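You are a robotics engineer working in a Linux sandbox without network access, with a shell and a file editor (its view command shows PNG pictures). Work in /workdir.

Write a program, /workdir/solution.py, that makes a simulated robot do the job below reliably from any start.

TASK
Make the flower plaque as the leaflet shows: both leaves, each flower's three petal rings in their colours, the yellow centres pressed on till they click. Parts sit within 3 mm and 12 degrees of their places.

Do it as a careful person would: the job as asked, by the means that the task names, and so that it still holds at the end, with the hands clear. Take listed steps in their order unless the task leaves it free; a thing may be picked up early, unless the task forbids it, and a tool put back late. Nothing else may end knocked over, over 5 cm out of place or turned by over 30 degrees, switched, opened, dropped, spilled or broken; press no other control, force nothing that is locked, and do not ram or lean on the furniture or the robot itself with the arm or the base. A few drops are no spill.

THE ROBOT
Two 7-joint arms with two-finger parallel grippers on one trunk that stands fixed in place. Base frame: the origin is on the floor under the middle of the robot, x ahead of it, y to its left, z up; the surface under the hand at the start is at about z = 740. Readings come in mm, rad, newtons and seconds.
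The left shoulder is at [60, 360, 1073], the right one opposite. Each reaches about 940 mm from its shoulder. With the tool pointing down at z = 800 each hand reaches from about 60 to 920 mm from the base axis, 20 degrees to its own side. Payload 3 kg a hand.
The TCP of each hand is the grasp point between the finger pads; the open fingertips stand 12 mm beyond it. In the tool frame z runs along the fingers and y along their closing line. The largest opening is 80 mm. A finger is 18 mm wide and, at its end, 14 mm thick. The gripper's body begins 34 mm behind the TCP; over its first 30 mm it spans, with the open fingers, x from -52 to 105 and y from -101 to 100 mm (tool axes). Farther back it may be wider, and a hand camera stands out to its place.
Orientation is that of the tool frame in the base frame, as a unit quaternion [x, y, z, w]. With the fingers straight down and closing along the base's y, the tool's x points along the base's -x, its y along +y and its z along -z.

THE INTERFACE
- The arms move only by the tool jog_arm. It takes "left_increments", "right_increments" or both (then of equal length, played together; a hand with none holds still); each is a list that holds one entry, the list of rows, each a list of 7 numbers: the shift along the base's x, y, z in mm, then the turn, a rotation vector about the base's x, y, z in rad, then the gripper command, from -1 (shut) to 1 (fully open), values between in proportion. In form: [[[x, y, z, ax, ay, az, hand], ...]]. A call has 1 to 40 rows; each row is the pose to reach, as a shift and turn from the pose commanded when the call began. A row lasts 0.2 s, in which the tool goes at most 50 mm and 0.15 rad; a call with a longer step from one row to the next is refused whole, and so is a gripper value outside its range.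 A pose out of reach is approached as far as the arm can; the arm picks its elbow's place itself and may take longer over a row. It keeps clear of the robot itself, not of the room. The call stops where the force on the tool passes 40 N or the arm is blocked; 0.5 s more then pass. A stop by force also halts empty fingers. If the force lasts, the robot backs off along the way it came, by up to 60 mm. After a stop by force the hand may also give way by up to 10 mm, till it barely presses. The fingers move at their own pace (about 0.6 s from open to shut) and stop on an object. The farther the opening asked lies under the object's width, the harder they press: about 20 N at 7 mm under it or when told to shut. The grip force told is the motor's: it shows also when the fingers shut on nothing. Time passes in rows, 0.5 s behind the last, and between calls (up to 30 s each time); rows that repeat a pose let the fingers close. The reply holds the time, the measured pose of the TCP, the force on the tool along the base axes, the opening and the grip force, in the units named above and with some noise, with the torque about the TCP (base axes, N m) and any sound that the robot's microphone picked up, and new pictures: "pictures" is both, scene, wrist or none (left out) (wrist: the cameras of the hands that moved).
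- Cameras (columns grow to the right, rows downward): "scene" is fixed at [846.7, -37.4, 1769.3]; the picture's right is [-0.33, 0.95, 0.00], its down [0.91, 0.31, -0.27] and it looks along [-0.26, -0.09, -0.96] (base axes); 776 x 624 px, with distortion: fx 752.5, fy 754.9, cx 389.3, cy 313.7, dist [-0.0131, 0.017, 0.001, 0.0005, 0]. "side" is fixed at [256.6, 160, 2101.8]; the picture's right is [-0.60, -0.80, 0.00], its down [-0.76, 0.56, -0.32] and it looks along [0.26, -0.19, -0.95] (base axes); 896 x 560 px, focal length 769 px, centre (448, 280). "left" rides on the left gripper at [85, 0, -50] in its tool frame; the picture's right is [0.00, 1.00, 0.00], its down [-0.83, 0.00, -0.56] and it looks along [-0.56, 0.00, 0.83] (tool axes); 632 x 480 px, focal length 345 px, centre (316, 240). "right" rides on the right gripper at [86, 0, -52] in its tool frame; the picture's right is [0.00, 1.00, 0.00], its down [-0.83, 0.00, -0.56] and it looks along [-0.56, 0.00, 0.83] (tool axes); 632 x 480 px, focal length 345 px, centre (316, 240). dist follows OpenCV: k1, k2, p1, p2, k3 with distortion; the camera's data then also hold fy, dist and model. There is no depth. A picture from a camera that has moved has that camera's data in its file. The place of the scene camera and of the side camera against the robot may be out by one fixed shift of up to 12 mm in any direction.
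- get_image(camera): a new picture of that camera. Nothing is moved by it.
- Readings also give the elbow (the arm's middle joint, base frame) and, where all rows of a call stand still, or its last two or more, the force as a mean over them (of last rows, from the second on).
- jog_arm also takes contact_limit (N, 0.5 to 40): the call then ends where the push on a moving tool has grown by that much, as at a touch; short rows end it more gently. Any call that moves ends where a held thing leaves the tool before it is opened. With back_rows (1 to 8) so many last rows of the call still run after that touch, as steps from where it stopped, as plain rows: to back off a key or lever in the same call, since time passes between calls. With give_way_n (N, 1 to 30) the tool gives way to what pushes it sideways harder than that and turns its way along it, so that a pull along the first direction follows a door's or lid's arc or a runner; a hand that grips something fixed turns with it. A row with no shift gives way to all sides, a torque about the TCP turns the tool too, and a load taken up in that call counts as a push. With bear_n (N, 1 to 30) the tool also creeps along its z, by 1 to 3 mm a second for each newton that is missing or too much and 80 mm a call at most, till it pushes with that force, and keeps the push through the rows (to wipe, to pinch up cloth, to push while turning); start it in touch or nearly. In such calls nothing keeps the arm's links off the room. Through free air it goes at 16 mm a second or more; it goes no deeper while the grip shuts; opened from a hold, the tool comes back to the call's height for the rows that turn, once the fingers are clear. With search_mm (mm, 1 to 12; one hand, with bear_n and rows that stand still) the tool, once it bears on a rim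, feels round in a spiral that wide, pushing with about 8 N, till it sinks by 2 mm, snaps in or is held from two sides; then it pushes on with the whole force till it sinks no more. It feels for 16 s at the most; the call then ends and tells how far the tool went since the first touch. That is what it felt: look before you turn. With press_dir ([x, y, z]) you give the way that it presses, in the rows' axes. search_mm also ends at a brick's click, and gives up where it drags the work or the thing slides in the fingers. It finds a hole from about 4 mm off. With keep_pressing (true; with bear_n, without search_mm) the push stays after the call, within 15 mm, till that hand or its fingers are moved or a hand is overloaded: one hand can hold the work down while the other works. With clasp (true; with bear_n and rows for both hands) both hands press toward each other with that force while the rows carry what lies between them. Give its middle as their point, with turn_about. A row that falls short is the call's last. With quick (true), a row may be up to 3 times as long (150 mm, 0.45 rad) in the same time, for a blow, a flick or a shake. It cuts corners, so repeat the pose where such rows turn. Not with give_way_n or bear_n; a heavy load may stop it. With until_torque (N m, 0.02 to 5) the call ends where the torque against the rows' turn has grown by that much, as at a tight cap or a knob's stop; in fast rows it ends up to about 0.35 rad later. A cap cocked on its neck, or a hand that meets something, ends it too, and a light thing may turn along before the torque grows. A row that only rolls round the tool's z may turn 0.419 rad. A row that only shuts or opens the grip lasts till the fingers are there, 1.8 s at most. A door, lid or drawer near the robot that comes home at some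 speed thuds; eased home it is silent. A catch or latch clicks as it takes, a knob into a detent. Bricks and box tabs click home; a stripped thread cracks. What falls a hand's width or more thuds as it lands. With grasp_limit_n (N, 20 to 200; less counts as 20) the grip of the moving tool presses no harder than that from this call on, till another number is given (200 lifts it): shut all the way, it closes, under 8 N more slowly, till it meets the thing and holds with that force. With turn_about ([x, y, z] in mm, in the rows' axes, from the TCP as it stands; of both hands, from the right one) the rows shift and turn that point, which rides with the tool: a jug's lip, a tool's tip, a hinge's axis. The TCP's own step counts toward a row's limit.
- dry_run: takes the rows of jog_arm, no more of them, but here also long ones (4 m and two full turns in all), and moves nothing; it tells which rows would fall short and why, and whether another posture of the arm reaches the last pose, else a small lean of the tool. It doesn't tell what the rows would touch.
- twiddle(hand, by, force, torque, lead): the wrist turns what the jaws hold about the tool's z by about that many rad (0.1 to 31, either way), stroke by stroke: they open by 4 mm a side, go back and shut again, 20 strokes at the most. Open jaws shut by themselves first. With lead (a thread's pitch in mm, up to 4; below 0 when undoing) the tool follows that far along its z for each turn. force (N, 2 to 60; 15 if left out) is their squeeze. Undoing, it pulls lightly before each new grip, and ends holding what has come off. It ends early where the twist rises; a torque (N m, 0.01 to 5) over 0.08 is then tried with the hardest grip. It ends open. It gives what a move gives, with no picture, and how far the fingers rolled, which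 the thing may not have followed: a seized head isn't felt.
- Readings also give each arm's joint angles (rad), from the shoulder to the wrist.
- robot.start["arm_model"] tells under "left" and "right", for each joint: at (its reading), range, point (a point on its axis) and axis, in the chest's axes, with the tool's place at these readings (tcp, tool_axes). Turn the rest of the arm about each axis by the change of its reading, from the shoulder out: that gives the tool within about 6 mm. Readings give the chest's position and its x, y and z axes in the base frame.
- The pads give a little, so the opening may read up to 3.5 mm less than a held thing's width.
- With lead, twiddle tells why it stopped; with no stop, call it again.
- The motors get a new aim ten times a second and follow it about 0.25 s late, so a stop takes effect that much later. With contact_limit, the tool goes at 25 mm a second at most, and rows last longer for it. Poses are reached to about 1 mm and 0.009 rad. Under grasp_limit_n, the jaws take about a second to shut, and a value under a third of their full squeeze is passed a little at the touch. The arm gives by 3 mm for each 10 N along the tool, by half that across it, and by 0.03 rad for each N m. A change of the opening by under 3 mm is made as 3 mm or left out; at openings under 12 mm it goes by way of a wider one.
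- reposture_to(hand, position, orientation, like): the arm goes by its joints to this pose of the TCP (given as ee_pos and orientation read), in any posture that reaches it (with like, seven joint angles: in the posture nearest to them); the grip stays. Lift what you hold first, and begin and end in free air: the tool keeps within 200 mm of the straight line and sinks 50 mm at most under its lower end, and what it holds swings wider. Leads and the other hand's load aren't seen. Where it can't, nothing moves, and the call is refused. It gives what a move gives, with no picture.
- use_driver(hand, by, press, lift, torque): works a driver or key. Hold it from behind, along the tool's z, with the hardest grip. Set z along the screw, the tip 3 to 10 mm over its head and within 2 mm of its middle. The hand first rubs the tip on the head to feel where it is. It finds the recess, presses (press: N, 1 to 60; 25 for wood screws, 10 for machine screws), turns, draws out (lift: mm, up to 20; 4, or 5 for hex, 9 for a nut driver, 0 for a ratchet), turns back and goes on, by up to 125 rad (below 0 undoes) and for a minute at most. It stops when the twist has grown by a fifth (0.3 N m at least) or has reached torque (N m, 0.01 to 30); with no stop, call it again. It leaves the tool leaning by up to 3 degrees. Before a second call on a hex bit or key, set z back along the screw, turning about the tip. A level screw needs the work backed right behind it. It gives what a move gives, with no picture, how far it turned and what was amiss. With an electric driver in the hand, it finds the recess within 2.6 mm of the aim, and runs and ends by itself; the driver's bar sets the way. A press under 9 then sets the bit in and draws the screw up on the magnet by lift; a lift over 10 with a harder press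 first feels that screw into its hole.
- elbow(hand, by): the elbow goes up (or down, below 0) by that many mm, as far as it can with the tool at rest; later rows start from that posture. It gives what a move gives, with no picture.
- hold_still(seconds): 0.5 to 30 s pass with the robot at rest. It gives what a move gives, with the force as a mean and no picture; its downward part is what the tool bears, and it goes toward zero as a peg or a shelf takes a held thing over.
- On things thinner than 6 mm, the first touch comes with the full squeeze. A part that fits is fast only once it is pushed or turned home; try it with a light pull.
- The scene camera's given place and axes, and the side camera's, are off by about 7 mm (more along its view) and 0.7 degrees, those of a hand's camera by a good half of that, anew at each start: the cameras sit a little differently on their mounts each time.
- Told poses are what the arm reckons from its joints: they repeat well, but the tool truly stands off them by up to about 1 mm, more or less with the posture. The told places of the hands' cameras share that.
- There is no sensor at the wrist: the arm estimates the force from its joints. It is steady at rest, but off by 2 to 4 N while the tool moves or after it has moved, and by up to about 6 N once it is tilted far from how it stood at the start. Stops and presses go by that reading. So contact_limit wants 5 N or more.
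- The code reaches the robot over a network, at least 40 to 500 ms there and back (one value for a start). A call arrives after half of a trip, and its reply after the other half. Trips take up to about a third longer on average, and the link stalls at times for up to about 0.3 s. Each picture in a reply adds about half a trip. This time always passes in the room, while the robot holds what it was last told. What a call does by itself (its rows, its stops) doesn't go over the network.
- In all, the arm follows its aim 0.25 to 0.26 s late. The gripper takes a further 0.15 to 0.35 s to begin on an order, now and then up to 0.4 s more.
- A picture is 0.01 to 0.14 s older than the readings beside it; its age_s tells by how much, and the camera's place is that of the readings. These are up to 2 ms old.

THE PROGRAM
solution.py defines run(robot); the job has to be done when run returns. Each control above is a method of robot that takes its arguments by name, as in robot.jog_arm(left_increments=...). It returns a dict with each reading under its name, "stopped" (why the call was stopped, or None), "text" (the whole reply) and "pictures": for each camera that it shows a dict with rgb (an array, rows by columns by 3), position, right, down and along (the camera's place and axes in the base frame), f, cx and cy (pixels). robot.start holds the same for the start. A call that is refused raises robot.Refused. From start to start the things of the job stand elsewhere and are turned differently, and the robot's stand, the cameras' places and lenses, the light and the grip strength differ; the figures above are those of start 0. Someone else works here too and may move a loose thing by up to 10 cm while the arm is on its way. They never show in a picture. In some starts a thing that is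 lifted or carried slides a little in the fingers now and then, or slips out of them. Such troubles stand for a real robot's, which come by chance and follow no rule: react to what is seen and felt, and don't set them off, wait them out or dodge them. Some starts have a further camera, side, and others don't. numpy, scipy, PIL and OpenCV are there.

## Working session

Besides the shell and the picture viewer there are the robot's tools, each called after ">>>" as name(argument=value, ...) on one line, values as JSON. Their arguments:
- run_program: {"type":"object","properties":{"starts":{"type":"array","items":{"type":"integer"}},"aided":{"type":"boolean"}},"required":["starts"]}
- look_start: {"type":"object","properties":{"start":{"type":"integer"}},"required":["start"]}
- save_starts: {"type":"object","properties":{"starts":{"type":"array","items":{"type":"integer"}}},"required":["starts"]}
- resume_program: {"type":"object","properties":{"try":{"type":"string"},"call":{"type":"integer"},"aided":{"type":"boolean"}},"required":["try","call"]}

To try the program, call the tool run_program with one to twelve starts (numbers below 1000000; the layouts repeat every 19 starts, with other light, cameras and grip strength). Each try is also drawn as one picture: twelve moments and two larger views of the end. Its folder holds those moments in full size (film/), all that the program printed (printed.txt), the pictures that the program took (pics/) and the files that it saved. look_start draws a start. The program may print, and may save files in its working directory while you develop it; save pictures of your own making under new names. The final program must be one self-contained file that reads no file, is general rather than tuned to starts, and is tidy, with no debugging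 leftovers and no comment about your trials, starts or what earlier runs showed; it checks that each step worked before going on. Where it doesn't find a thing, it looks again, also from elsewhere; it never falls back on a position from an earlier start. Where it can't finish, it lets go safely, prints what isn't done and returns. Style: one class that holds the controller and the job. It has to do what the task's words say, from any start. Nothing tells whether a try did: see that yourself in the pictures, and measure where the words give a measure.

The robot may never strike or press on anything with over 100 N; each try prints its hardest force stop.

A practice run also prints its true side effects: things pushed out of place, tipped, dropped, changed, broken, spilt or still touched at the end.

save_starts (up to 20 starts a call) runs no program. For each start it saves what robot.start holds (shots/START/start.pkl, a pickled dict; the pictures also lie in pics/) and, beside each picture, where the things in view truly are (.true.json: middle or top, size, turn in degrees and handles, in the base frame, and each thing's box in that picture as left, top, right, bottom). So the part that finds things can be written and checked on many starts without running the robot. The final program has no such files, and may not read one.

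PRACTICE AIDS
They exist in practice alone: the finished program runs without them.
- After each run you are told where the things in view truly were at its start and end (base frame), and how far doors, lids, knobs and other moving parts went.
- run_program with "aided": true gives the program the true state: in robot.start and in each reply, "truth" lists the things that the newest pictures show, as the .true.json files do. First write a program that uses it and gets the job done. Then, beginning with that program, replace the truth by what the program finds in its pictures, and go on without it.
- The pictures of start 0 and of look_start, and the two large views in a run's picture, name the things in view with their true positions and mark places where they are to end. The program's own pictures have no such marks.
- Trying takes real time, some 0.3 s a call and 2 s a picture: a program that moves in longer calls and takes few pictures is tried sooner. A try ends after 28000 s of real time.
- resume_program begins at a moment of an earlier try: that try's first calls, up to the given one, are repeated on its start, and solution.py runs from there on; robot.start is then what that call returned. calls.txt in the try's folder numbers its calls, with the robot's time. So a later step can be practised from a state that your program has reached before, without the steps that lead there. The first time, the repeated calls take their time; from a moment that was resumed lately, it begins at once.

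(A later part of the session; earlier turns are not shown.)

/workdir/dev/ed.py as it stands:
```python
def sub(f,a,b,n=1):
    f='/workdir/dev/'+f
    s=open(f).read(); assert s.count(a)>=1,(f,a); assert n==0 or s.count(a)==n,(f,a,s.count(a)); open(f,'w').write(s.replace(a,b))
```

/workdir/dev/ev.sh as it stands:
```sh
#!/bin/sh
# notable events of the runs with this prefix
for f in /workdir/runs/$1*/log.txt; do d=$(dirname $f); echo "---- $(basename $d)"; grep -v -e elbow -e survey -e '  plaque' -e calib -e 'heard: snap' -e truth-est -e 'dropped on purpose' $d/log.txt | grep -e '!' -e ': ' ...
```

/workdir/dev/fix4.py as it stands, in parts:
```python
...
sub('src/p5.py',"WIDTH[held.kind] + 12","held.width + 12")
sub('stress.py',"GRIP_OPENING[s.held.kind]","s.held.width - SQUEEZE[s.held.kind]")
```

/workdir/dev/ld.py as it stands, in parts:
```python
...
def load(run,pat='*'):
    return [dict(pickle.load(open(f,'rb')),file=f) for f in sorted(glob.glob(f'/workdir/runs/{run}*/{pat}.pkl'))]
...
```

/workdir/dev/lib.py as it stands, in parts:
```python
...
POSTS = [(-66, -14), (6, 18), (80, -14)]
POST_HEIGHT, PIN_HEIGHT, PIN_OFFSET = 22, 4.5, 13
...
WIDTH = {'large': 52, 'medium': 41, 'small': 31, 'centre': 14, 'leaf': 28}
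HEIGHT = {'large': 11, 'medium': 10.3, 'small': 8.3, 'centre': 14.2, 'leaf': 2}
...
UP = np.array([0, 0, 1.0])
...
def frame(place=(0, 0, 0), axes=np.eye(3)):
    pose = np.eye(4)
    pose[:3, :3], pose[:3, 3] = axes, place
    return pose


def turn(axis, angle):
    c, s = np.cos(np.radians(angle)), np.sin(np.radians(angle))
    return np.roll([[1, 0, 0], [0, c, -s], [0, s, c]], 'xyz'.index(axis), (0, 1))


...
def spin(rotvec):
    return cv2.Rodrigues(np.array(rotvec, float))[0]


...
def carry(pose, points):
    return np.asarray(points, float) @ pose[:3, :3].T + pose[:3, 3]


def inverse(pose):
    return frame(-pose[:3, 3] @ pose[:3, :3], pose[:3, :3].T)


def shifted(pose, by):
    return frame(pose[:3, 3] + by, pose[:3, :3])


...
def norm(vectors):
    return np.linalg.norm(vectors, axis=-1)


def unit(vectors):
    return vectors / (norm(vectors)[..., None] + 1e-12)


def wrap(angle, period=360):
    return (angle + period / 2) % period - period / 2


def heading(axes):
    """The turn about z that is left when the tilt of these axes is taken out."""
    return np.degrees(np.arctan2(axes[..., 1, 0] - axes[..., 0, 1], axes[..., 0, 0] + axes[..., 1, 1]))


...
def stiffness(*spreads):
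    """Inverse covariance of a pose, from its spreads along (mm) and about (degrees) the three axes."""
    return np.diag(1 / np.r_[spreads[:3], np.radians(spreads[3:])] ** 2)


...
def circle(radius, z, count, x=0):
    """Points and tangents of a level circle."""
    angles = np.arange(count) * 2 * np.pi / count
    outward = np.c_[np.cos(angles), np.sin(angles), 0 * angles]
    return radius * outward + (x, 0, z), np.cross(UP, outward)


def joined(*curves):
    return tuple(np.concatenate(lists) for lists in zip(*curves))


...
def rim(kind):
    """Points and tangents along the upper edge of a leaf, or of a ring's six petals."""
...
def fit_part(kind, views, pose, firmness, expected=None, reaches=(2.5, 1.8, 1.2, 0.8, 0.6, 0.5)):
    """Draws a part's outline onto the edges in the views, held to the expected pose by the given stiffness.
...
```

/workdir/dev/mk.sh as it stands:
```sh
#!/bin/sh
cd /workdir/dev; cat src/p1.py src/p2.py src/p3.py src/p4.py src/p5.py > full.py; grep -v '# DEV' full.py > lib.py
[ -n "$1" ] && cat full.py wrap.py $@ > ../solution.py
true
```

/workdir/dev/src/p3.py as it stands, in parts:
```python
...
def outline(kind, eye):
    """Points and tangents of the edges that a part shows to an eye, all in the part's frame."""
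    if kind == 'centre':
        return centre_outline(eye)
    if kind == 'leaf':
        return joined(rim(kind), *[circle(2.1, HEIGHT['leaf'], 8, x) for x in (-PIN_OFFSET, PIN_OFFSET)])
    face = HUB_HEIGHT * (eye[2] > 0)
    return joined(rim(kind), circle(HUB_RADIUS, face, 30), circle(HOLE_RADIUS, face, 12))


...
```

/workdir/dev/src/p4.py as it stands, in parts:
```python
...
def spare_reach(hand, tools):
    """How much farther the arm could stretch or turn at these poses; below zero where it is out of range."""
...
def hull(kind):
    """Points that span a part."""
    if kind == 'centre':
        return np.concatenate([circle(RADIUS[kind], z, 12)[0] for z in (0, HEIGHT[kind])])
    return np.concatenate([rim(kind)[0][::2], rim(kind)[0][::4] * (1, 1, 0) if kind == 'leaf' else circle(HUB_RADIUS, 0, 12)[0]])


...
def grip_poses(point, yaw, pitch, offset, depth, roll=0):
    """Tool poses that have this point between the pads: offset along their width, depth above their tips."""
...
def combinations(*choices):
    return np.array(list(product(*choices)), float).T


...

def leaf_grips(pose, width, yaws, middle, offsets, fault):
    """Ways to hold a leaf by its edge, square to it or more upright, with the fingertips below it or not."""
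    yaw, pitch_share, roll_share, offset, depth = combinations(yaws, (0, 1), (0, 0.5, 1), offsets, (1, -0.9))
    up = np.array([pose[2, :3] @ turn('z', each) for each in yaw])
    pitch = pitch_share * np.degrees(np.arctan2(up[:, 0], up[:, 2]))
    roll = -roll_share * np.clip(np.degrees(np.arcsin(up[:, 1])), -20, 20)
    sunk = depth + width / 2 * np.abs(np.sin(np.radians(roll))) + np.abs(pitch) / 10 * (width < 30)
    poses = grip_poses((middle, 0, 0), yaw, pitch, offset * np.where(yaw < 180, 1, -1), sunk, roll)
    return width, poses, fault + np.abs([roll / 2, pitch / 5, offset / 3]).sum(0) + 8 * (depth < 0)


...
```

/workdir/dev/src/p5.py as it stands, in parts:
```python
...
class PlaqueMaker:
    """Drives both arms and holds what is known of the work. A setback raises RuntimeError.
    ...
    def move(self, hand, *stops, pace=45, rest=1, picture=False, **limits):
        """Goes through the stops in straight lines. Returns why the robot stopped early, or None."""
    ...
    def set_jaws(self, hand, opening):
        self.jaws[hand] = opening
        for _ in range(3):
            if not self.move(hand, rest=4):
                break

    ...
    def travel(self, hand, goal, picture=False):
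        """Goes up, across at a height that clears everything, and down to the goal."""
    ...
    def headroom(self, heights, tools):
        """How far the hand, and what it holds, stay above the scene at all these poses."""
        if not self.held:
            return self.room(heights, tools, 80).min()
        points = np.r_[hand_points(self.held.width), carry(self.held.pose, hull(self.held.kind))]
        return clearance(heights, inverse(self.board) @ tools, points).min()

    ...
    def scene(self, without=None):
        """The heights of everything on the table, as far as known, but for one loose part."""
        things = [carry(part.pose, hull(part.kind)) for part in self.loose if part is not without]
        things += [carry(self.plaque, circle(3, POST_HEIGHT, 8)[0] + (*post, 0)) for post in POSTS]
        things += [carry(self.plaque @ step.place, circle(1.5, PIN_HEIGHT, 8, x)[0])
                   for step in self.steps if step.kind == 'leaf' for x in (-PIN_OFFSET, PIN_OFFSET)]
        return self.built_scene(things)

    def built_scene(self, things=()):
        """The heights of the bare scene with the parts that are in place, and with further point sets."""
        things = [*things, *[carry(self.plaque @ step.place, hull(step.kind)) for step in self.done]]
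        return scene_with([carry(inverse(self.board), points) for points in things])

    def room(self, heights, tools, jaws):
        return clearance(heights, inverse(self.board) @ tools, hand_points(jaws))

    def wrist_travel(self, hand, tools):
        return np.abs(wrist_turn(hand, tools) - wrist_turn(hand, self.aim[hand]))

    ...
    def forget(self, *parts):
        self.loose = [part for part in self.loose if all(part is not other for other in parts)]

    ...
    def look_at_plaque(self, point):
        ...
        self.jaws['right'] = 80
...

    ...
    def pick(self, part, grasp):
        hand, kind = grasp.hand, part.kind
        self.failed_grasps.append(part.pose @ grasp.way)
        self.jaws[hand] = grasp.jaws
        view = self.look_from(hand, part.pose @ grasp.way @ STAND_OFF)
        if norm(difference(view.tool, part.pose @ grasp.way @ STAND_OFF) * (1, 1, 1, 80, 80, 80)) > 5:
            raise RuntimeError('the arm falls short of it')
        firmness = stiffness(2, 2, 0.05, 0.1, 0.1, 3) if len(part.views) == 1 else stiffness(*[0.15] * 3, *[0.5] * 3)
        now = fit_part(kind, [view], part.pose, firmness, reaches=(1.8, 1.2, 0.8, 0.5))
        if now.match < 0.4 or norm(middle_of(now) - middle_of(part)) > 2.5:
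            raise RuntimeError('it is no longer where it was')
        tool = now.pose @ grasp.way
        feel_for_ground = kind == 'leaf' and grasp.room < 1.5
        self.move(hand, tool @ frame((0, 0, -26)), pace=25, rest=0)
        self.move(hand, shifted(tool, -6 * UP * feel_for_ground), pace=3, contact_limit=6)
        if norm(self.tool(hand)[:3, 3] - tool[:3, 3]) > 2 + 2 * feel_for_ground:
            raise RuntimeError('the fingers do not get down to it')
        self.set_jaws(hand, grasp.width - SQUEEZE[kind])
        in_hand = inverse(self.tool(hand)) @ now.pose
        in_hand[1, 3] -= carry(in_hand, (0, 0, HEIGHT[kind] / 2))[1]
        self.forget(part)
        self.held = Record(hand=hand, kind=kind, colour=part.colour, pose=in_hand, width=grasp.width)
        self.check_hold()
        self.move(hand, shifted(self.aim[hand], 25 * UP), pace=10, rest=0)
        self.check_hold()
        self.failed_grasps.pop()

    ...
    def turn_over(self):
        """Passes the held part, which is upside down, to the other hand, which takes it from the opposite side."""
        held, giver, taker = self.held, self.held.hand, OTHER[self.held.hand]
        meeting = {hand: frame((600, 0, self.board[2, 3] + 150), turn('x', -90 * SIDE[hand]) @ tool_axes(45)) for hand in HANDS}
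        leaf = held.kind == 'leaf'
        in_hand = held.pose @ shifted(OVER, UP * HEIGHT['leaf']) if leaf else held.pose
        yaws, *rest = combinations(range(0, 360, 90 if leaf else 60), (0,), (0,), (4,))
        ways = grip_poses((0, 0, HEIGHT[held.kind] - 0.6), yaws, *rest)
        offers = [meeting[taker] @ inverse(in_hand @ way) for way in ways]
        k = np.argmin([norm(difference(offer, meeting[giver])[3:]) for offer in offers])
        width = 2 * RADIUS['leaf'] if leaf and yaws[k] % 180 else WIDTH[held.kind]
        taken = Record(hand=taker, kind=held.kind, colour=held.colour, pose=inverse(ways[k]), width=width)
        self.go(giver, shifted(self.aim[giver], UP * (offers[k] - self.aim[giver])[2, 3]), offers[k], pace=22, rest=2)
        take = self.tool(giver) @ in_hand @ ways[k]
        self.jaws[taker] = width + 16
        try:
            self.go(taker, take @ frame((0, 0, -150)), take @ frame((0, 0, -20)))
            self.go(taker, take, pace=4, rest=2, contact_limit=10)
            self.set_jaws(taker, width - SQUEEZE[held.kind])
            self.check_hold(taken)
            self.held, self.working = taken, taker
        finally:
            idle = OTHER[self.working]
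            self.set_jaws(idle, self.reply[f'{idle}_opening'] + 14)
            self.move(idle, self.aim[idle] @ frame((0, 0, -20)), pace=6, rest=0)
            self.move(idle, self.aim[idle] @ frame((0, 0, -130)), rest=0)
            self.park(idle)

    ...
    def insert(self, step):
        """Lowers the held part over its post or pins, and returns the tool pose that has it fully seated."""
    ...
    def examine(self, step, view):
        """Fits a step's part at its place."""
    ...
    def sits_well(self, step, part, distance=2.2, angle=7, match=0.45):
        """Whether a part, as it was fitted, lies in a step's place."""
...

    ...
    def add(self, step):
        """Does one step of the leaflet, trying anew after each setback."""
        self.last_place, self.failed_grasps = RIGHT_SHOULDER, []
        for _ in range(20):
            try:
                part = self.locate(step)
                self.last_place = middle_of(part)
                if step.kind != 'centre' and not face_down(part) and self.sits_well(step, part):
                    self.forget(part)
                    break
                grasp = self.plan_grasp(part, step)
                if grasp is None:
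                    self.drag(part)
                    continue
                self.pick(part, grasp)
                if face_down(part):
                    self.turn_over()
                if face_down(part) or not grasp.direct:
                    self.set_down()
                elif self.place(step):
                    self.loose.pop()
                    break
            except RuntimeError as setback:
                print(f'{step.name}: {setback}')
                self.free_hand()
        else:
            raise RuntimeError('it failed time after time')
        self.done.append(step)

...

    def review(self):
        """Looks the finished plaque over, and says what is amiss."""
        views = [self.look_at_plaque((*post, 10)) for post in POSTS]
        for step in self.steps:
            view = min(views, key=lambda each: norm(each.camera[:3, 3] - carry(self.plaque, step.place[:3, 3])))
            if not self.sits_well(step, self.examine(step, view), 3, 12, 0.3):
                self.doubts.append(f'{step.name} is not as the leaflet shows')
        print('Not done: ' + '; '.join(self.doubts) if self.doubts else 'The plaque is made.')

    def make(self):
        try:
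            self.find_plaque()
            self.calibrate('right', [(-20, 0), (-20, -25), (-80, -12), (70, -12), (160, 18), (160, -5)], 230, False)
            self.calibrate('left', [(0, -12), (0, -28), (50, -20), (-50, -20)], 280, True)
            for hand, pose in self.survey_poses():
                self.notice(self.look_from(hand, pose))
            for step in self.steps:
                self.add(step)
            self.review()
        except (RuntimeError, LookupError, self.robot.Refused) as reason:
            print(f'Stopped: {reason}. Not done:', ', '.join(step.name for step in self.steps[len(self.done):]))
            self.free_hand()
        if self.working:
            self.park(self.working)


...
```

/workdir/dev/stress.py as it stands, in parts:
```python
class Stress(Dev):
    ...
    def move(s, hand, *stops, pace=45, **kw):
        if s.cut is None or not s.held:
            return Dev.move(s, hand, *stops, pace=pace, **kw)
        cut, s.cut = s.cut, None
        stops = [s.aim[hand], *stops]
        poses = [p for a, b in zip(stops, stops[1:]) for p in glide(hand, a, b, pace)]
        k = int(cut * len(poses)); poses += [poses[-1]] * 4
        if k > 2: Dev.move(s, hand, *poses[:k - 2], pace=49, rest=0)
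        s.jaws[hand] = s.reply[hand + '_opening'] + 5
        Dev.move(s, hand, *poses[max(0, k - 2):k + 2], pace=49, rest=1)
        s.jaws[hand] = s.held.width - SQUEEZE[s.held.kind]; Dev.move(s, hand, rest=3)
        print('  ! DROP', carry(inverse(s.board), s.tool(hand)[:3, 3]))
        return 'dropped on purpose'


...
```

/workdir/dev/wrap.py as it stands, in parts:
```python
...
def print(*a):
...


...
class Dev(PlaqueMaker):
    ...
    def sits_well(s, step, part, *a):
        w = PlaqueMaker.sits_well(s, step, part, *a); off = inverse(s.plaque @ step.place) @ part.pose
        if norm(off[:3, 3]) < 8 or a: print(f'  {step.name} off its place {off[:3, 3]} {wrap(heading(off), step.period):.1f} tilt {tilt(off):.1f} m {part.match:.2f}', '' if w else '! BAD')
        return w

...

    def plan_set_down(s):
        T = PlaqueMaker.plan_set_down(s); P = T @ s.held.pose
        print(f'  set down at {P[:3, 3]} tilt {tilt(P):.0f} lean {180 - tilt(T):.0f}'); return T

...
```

View /workdir/dev/a.png

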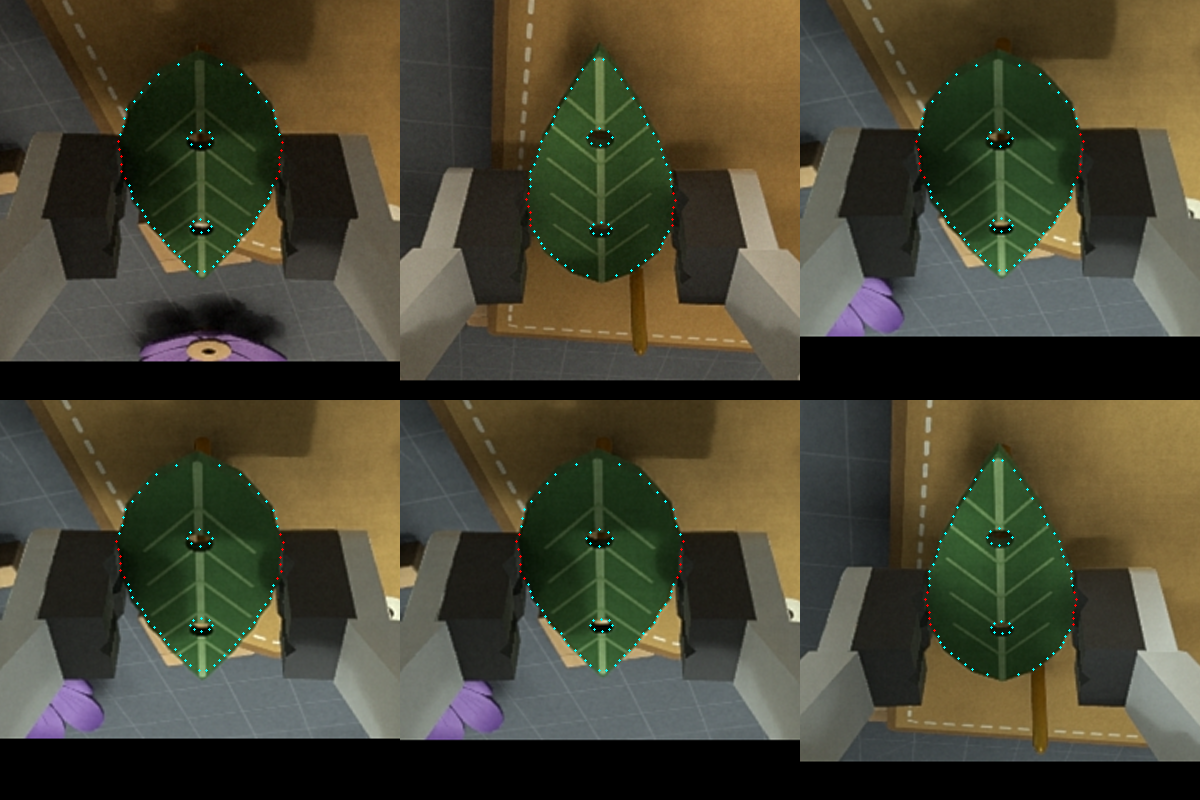

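```bash
cd /workdir/dev; cat > q.py <<'E'
from ld import *; import lib; from lib import *
old=lib.outline
def new(kind,eye):
    if kind!='leaf': return old(kind,eye)
    p,t=rim(kind); out=np.cross(UP,t); out*=np.sign((out*p).sum(1))[:,None]
    p=p-UP*DEP*(((eye-p)*out).sum(1)>0)[:,None]
    return joined((p,t),*[circle(2.1,2,8,x) for x in (-13,13)])
V=[]
for f in sorted(glob.glob('/workdir/runs/01[567]*/v02*_pick.pkl')+glob.glob('/workdir/runs/01[567]*/v02*_close_view.pkl')):
    v=Record(**pickle.load(open(f,'rb')))
    if 'leaf' in v.tag:
        v.image=cv2.GaussianBlur(v.rgb.astype(np.float32),(0,0),0.7)/v.white.astype(np.float32); v.f=f
        u=55 if '1' in v.tag else -55; v.P=v.board@frame((u,105,-4),turn('z',-4 if u>0 else 3))
        if any('leaf' in t['name'] and norm(np.array(t['centre'])-v.P[:3,3])<3 and t['tilt']==0 and abs(wrap(t['yaw']-heading(v.P)))<2 for t in v.truth): V.append(v)
print(len(V))
for DEP in 0,1,1.5,2:
    lib.outline=new; R=[]
    for v in V:
        a=fit_part('leaf',[v],v.P,stiffness(2,2,.05,.1,.1,3),reaches=(1.8,1.2,.8,.5))
        e=carry(inverse(v.P),v.camera[:3,3]); R.append([a.match,*(inverse(v.P)@a.pose)[:2,3],e[0],'pick' in v.f])
    R=np.array(R)
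    for pick in 1,0:
      for s in -1,1: r=R[(R[:,3]*s>20)&(R[:,4]==pick)]; print(DEP,'pick' if pick else 'close',s,len(r),np.mean(r,0)[:4] if len(r) else '',np.std(r,0)[1:3] if len(r) else '')
E
python3 q.py
```

```text
62
0 pick -1 18 [  0.892  -0.312   0.185 -91.573] [0.458 0.232]
0 pick 1 13 [ 0.929 -0.145 -0.168 81.64 ] [0.24  0.233]
0 close -1 0  
0 close 1 13 [ 0.939 -0.315 -0.19  46.521] [0.332 0.463]
1 pick -1 18 [  0.892  -0.346   0.184 -91.573] [0.473 0.233]
1 pick 1 13 [ 0.909 -0.236 -0.16  81.64 ] [0.25  0.238]
1 close -1 0  
1 close 1 13 [ 0.932 -0.368 -0.165 46.521] [0.309 0.466]
1.5 pick -1 18 [  0.906  -0.363   0.182 -91.573] [0.454 0.232]
1.5 pick 1 13 [ 0.89  -0.247 -0.158 81.64 ] [0.257 0.24 ]
1.5 close -1 0  
1.5 close 1 13 [ 0.923 -0.384 -0.155 46.521] [0.305 0.467]
2 pick -1 18 [  0.915  -0.324   0.182 -91.573] [0.446 0.231]
2 pick 1 13 [ 0.861 -0.247 -0.168 81.64 ] [0.26  0.242]
2 close -1 0  
2 close 1 13 [ 0.913 -0.39  -0.154 46.521] [0.314 0.466]
```

```bash
cd /workdir/dev; cp -r src src_017; cat > fix10.py <<'E'
from ed import sub
sub('src/p3.py','''        return joined(rim(kind), *[circle(2.1, HEIGHT['leaf'], 8, x) for x in (-PIN_OFFSET, PIN_OFFSET)])
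''','''        points, tangents = rim(kind)
        wall_seen = ((eye - points) * np.cross(UP, tangents)).sum(1) > 0
        holes = [circle(2.1, HEIGHT['leaf'], 8, x) for x in (-PIN_OFFSET, PIN_OFFSET)]
        return joined((points - np.outer(wall_seen, 1.5 * UP), tangents), *holes)
''')
sub('src/p5.py',"if now.match < 0.4 or","if now.match < 0.28 or")
sub('src/p4.py','''def leaf_grips(''','''def square_grips(kind, period):
    """Tool poses, in a ring's or a leaf's frame, that hold it squarely by its rim: one for each period of a turn."""
    return grip_poses((0, 0, HEIGHT[kind] - 0.6), *combinations(range(0, 360, period), (0,), (0,), (4,)))


def leaf_grips(''')
sub('src/p5.py','''        yaws, *rest = combinations(range(0, 360, 90 if leaf else 60), (0,), (0,), (4,))
        ways = grip_poses((0, 0, HEIGHT[held.kind] - 0.6), yaws, *rest)
''','''        ways = square_grips(held.kind, 90 if leaf else 60)
''')
sub('src/p5.py',"if leaf and yaws[k] % 180 else","if leaf and k % 2 else")
sub('src/p5.py','''        """The heights of everything on the table, as far as known, but for one loose part."""''','''        """The heights of everything on the table, as far as known, but for one part."""''')
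sub('src/p5.py',"return self.built_scene(things)","return self.built_scene(things, without)")
sub('src/p5.py',"def built_scene(self, things=()):","def built_scene(self, things=(), without=None):")
sub('src/p5.py',"hull(step.kind)) for step in self.done]]","hull(step.kind)) for step in self.done if step is not without]]")
sub('src/p5.py',"""                    self.loose.pop()
""","""                    self.forget(*[other for other in self.loose if not other.views])
""")
s=open('src/p5.py').read()
a=s.index("    def review(self):"); b=s.index("    def make(self):")
s=s[:a]+'''    def straighten(self, step, part):
        """Takes a ring that sits turned on its post by the rim, and turns it to the leaflet's angle."""
        place, jaws = self.plaque @ step.place, WIDTH[step.kind] + 9
        angles = np.linspace(wrap(heading(inverse(place) @ part.pose), step.period), 0, 8)
        paths = np.array([place @ frame(axes=turn('z', angle)) @ square_grips(step.kind, step.period) for angle in angles])
        lifts = np.maximum(0, 0.6 - self.room(self.scene(without=step), paths, jaws).min(0))
        costs = lifts + self.wrist_travel('right', paths[0]) / 100 + np.maximum(0, 20 - spare_reach('right', paths).min(0))
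        path = [shifted(tool, UP * min(lifts[costs.argmin()], 2.5)) for tool in paths[:, costs.argmin()]]
        self.jaws['right'] = jaws
        self.travel('right', shifted(path[0], 30 * UP))
        if not self.move('right', path[0], pace=4, rest=2, contact_limit=7):
            self.set_jaws('right', WIDTH[step.kind] - 4)
            self.move('right', *path[1:], rest=2)
            self.set_jaws('right', jaws)
        self.move('right', shifted(self.aim['right'], 35 * UP), pace=8)

    def look_over(self):
        """Each step with its part as the camera shows it on the plaque."""
        views = [self.look_at_plaque((*post, 10)) for post in POSTS]
        nearest = [np.argmin(norm(step.place[:2, 3] - POSTS)) for step in self.steps]
        return [(step, self.examine(step, views[k])) for step, k in zip(self.steps, nearest)]

    def review(self):
        """Looks the finished plaque over, turns back any ring that was knocked round, and says what is amiss."""
        seen = self.look_over()
        for _ in range(9):
            turned = [(step, part) for step, part in seen if step.colour and
                      self.sits_well(step, part, 3, 31, 0.3) and not self.sits_well(step, part, 3, 7, 0.3)]
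            if not turned:
                break
            self.straighten(*turned[0])
            seen = self.look_over()
        self.doubts += [f'{step.name} is not as the leaflet shows' for step, part in seen
                        if not self.sits_well(step, part, 3, 12, 0.3)]
        print('Not done: ' + '; '.join(self.doubts) if self.doubts else 'The plaque is made.')

'''+s[b:]
open('src/p5.py','w').write(s)
sub('wrap.py',"if norm(off[:3, 3]) < 8 or a: print(","if (norm(off[:3, 3]) < 8 or a) and (not a or a[1] == 12): print(")
sub('wrap.py',"    def plan_set_down(s):","""    def straighten(s, step, part):
        print('  ! straighten', step.name, round(wrap(heading(inverse(s.plaque @ step.place) @ part.pose), 60), 1), round(part.match, 2))
        PlaqueMaker.straighten(s, step, part)

    def plan_set_down(s):""")
E
python3 fix10.py; cat > twist.py <<'E'


def custom(j):
    plain = j.review

    def review():
        rng = np.random.default_rng(int(abs(sum(j.robot.start['left_ee_pos'])) * 10))
        for k in rng.choice(np.arange(2, 11), 3, replace=False):
            step, part = j.look_over()[k]; keep = step.place
            step.place = keep @ frame(axes=turn('z', rng.choice([-1, 1]) * rng.uniform(12, 29)))
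            j.straighten(step, part); step.place = keep
        print('== review'); plain()
    j.review = review
    j.make()
E
python3 - <<'E'
import sys; sys.path.insert(0,'/workdir/dev')
from ed import sub
sub('stress.py',"""        s.jaws[hand] = s.reply[hand + '_opening'] + 5
""","""        if TUMBLE and k > 3:
            lean = spin(unit(s.rng.normal(size=3) * (1, 1, 0)) * s.rng.uniform(0.3, 0.8)); up = s.aim[hand]
            up = frame(up[:3, 3] + UP * 22, lean @ up[:3, :3])
            for _ in range(20):
                if s.headroom(s.scene(), up[None]) > 8: break
                up = shifted(up, UP * 3)
            if spare_reach(hand, up) > 10:
                Dev.move(s, hand, shifted(s.aim[hand], UP * (up - s.aim[hand])[2, 3]), up, pace=20, rest=0); poses = [up] * (k + 4)
        s.jaws[hand] = s.reply[hand + '_opening'] + 5
""")
E
echo "TUMBLE = 0" >> s1.py; cat > s3.py <<'E'
SEED = 4; ODD = 0; TUMBLE = 1
DROPS = {'leaf': (1, 0.7), 'large': (1, 0.7), 'medium': (1, 0.7), 'small': (1, 0.7), 'centre': (1, 0.7)}
E
./mk.sh twist.py; python3 -c "import lib"
```

```text
(no output)
```

>>> run_program(starts=[110,111,112], aided=true)

```text
start 110: the program ran to its end; ended at 864 s after 327 calls; force stops 0; side effects: none; picture: runs/018_start110/film.png
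truly, at the start (base frame, mm): die-cut leaf middle [718.0, -75.0, 757.0], turned -87.0 degrees; die-cut leaf middle [718.0, -185.0, 757.0], turned -94.0 degrees; large pink petal ring middle [506.0, -189.0, 754.0], turned -53.0 degrees; large cream petal ring middle [616.0, 82.0, 754.0], turned 136.0 degrees; large purple petal ring middle [710.0, 67.0, 754.0], turned -52.0 degrees; medium cream petal ring middle [504.0, 52.0, 753.0], turned 176.0 degrees; medium purple petal ring middle [719.0, -359.0, 753.0], turned -19.0 degrees; medium pink petal ring middle [640.0, -313.0, 753.0], turned 108.0 degrees; small purple petal ring middle [770.0, -18.0, 749.0], turned 178.0 degrees; small pink petal ring middle [524.0, 117.0, 752.0], turned 16.0 degrees; small cream petal ring middle [583.0, -383.0, 752.0], turned 61.0 degrees; flower centre middle [596.0, 161.0, 755.0], turned -9.0 degrees; flower centre middle [506.0, -296.0, 755.0], turned -150.0 degrees; flower centre middle [532.0, -16.0, 755.0], turned -46.0 degrees; tag-shaped plaque middle [613.0, -130.0, 765.0], turned -90.0 degrees; flower project board middle [625.0, -130.0, 748.0], turned -90.0 degrees
truly, at the end (base frame, mm): die-cut leaf middle [580.0, -143.0, 761.0], turned 98.0 degrees; die-cut leaf middle [644.0, -73.0, 761.0], turned 75.0 degrees; large pink petal ring middle [600.0, -61.0, 766.0], turned -30.0 degrees; large cream petal ring middle [631.0, -133.0, 766.0], turned 161.0 degrees; large purple petal ring middle [598.0, -207.0, 766.0], turned -67.0 degrees; medium cream petal ring middle [600.0, -61.0, 770.0], turned 177.0 degrees; medium purple petal ring middle [631.0, -134.0, 770.0], turned 11.0 degrees; medium pink petal ring middle [598.0, -208.0, 770.0], turned 143.0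 degrees; small purple petal ring middle [600.0, -61.0, 774.0], turned -150.0 degrees; small pink petal ring middle [631.0, -133.0, 774.0], turned -19.0 degrees; small cream petal ring middle [598.0, -208.0, 774.0], turned 112.0 degrees; flower centre middle [598.0, -207.0, 783.0], turned -26.0 degrees; flower centre middle [599.0, -61.0, 783.0], turned -130.0 degrees; flower centre middle [631.0, -133.0, 783.0], turned -56.0 degrees
steps done 14 real 1128 cpu 44

start 111: the program ran to its end; ended at 755 s after 299 calls; force stops 0; side effects: none; picture: runs/018_start111/film.png
truly, at the start (base frame, mm): die-cut leaf middle [818.0, -175.0, 757.0], turned -87.0 degrees; die-cut leaf middle [818.0, -285.0, 757.0], turned -94.0 degrees; large pink petal ring middle [674.0, -557.0, 750.0], turned 161.0 degrees; large cream petal ring middle [660.0, 51.0, 754.0], turned 43.0 degrees; large purple petal ring middle [821.0, -66.0, 754.0], turned 109.0 degrees; medium cream petal ring middle [869.0, 37.0, 751.0], turned 60.0 degrees; medium purple petal ring middle [784.0, -555.0, 750.0], turned 2.0 degrees; medium pink petal ring middle [857.0, -494.0, 753.0], turned 167.0 degrees; small purple petal ring middle [846.0, -372.0, 752.0], turned 105.0 degrees; small pink petal ring middle [750.0, -54.0, 752.0], turned -10.0 degrees; small cream petal ring middle [603.0, -541.0, 752.0], turned -90.0 degrees; flower centre middle [623.0, -87.0, 755.0], turned 67.0 degrees; flower centre middle [587.0, -225.0, 755.0], turned -180.0 degrees; flower centre middle [598.0, -494.0, 755.0], turned -56.0 degrees; tag-shaped plaque middle [713.0, -230.0, 765.0], turned -90.0 degrees; flower project board middle [725.0, -230.0, 748.0], turned -90.0 degrees
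truly, at the end (base frame, mm): die-cut leaf middle [681.0, -245.0, 761.0], turned 99.0 degrees; die-cut leaf middle [744.0, -175.0, 761.0], turned 75.0 degrees; large pink petal ring middle [698.0, -164.0, 766.0], turned 151.0 degrees; large cream petal ring middle [731.0, -236.0, 766.0], turned 41.0 degrees; large purple petal ring middle [699.0, -309.0, 766.0], turned 54.0 degrees; medium cream petal ring middle [698.0, -163.0, 770.0], turned 58.0 degrees; medium purple petal ring middle [731.0, -235.0, 770.0], turned 11.0 degrees; medium pink petal ring middle [700.0, -310.0, 770.0], turned -156.0 degrees; small purple petal ring middle [698.0, -164.0, 774.0], turned 150.0 degrees; small pink petal ring middle [731.0, -235.0, 774.0], turned -19.0 degrees; small cream petal ring middle [699.0, -309.0, 774.0], turned -68.0 degrees; flower centre middle [700.0, -309.0, 783.0], turned 49.0 degrees; flower centre middle [699.0, -163.0, 783.0], turned -180.0 degrees; flower centre middle [731.0, -235.0, 783.0], turned -46.0 degrees
steps done 14 real 1055 cpu 42

start 112: the program ran to its end; ended at 882 s after 327 calls; force stops 0; side effects: none; picture: runs/018_start112/film.png
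truly, at the start (base frame, mm): die-cut leaf middle [718.0, -75.0, 757.0], turned -87.0 degrees; die-cut leaf middle [718.0, -185.0, 757.0], turned -94.0 degrees; large pink petal ring middle [525.0, -431.0, 754.0], turned -3.0 degrees; large cream petal ring middle [582.0, 200.0, 748.0], turned 160.0 degrees; large purple petal ring middle [731.0, 77.0, 754.0], turned -39.0 degrees; medium cream petal ring middle [616.0, 44.0, 753.0], turned -101.0 degrees; medium purple petal ring middle [620.0, -315.0, 753.0], turned -64.0 degrees; medium pink petal ring middle [719.0, -433.0, 753.0], turned 109.0 degrees; small purple petal ring middle [751.0, -262.0, 752.0], turned -4.0 degrees; small pink petal ring middle [674.0, 198.0, 748.0], turned -25.0 degrees; small cream petal ring middle [771.0, -371.0, 749.0], turned -71.0 degrees; flower centre middle [548.0, -371.0, 755.0], turned 37.0 degrees; flower centre middle [478.0, -125.0, 747.0], turned -162.0 degrees; flower centre middle [510.0, -10.0, 755.0], turned -85.0 degrees; tag-shaped plaque middle [613.0, -130.0, 765.0], turned -90.0 degrees; flower project board middle [625.0, -130.0, 748.0], turned -90.0 degrees
truly, at the end (base frame, mm): die-cut leaf middle [581.0, -144.0, 761.0], turned 99.0 degrees; die-cut leaf middle [645.0, -75.0, 761.0], turned 75.0 degrees; large pink petal ring middle [600.0, -62.0, 766.0], turned 30.0 degrees; large cream petal ring middle [632.0, -134.0, 766.0], turned 158.0 degrees; large purple petal ring middle [600.0, -208.0, 766.0], turned -69.0 degrees; medium cream petal ring middle [600.0, -62.0, 770.0], turned -118.0 degrees; medium purple petal ring middle [632.0, -134.0, 770.0], turned -49.0 degrees; medium pink petal ring middle [600.0, -208.0, 770.0], turned 142.0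 degrees; small purple petal ring middle [600.0, -62.0, 774.0], turned 31.0 degrees; small pink petal ring middle [632.0, -134.0, 774.0], turned -80.0 degrees; small cream petal ring middle [600.0, -208.0, 774.0], turned -8.0 degrees; flower centre middle [632.0, -134.0, 783.0], turned 47.0 degrees; flower centre middle [600.0, -62.0, 783.0], turned -163.0 degrees; flower centre middle [600.0, -208.0, 783.0], turned -103.0 degrees
steps done 14 real 1100 cpu 44
```

```bash
cd /workdir/dev; ./ev.sh 018 30 "-e review" | grep -v 'set down' | cut -c1-140; grep -h '  hold' /workdir/runs/018*/log.txt | grep ' 2[67]\.[0-9]$' | cut -c1-150
```

```text
---- 018_start110
[563s c213 v75] ! row 10: the held thing left the tool [] [596.5, 23.2, 818.7] [-0.3, -0.9, -0.3] 0.0
[566s c213 v75] centre 3: the right arm was stopped on its way: stopped in row 10: the held thing left the tool
[626s c236 v84] ! straighten the large pink ring 16.6 0.51
[650s c245 v87] ! straighten the small cream ring 23.0 0.86
[673s c254 v90] ! straighten the small purple ring 23.0 0.83
[689s c260 v90] == review
[696s c263 v93] ! straighten the large pink ring -25.9 0.49
[719s c272 v96] ! straighten the small purple ring -13.0 0.83
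[743s c281 v99] ! straighten the medium cream ring 9.7 0.61
[765s c290 v102] ! straighten the small purple ring -12.4 0.81
[789s c299 v105] ! straighten the large pink ring 13.1 0.5
[812s c308 v108] ! straighten the small purple ring -13.9 0.82
[836s c317 v111] ! straighten the small cream ring -22.7 0.85
[860s c326 v114] The plaque is made.
---- 018_start111
[604s c235 v85] ! straighten the medium cream ring 23.3 0.57
[624s c244 v88] ! straighten the small cream ring -20.9 0.86
[645s c253 v91] ! straighten the small purple ring -7.5 0.85
[659s c259 v91] == review
[666s c262 v94] ! straighten the large pink ring -9.5 0.49
[688s c271 v97] ! straighten the medium cream ring -11.9 0.6
[708s c280 v100] ! straighten the small purple ring 7.5 0.84
[730s c289 v103] ! straighten the small cream ring 21.2 0.85
[750s c298 v106] The plaque is made.
---- 018_start112
[740s c272 v90] ! straighten the medium cream ring -18.4 0.61
[763s c281 v93] ! straighten the large purple ring -21.8 0.53
[786s c290 v96] ! straighten the medium purple ring -27.5 0.58
[801s c296 v96] == review
[809s c299 v99] ! straighten the large pink ring 17.6 0.52
[832s c308 v102] ! straighten the large purple ring 21.8 0.54
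[854s c317 v105] ! straighten the medium purple ring 27.6 0.56
[878s c326 v108] The plaque is made.
[140s c39 v23]   hold [-1.02  0.02 -0.7   0.07  0.2  -0.11] m 0.86 [-1.29  0.   -0.74 -0.    0.27 -0.03] m 0.93 27.2
[170s c52 v27]   hold [-0.32  0.09 -0.22  0.03 -0.39  0.71] m 0.91 [-0.43  0.1  -0.2   0.11 -0.41  0.7 ] m 0.91 27.2
[130s c37 v23]   hold [ 0.07  0.07 -0.07 -0.04 -0.6   0.17] m 0.90 [ 0.47  0.08 -0.38 -0.17 -0.47  0.22] m 0.91 27.2
[158s c50 v27]   hold [-0.44  0.19 -0.28 -0.14 -0.28  0.66] m 0.89 [-0.66  0.18 -0.19 -0.27 -0.35  0.72] m 0.90 27.2
[139s c38 v24]   hold [-0.07  0.17 -0.2   0.22 -0.36  0.08] m 0.92 [ 0.51  0.18 -0.67  0.25  0.06  0.13] m 0.93 27.3
[170s c51 v28]   hold [-0.32  0.29 -0.21 -0.12 -0.31  0.6 ] m 0.89 [-0.72  0.26  0.03 -0.41 -0.5   0.64] m 0.90 27.3
```

```bash
cd /workdir/dev; python3 - <<'E'
from ed import sub
s=open('src/p5.py').read()
a=s.index("    def look_over(self):"); b=s.index("    def make(self):")
s=s[:a]+'''    def look_over(self):
        """Each step that is done, with its part as the camera shows it on the plaque."""
        views = [self.look_at_plaque((*post, 10)) for post in POSTS]
        return [(step, self.examine(step, views[norm(step.place[:2, 3] - POSTS).argmin()])) for step in self.done]

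    def true_up(self):
        """Looks the plaque over and turns back any ring that was knocked round. Returns the steps that are still amiss."""
        seen = self.look_over()
        for _ in range(9):
            turned = [(step, part) for step, part in seen if step.colour and
                      self.sits_well(step, part, 3, 31, 0.3) and not self.sits_well(step, part, 3, 7, 0.3)]
            if not turned:
                break
            self.straighten(*turned[0])
            seen = self.look_over()
        return [step for step, part in seen if not self.sits_well(step, part, 3, 12, 0.3)]

'''+s[b:]
open('src/p5.py','w').write(s)
sub('src/p5.py','''                self.add(step)
            self.review()
''','''                if step.name == 'centre 1':
                    self.true_up()
                self.add(step)
            self.doubts += [f'{step.name} is not as the leaflet shows' for step in self.true_up()]
            print('Not done: ' + '; '.join(self.doubts) if self.doubts else 'The plaque is made.')
''')
E
./mk.sh stress.py s3.py; python3 -c "import lib"
```

```text
(no output)
```

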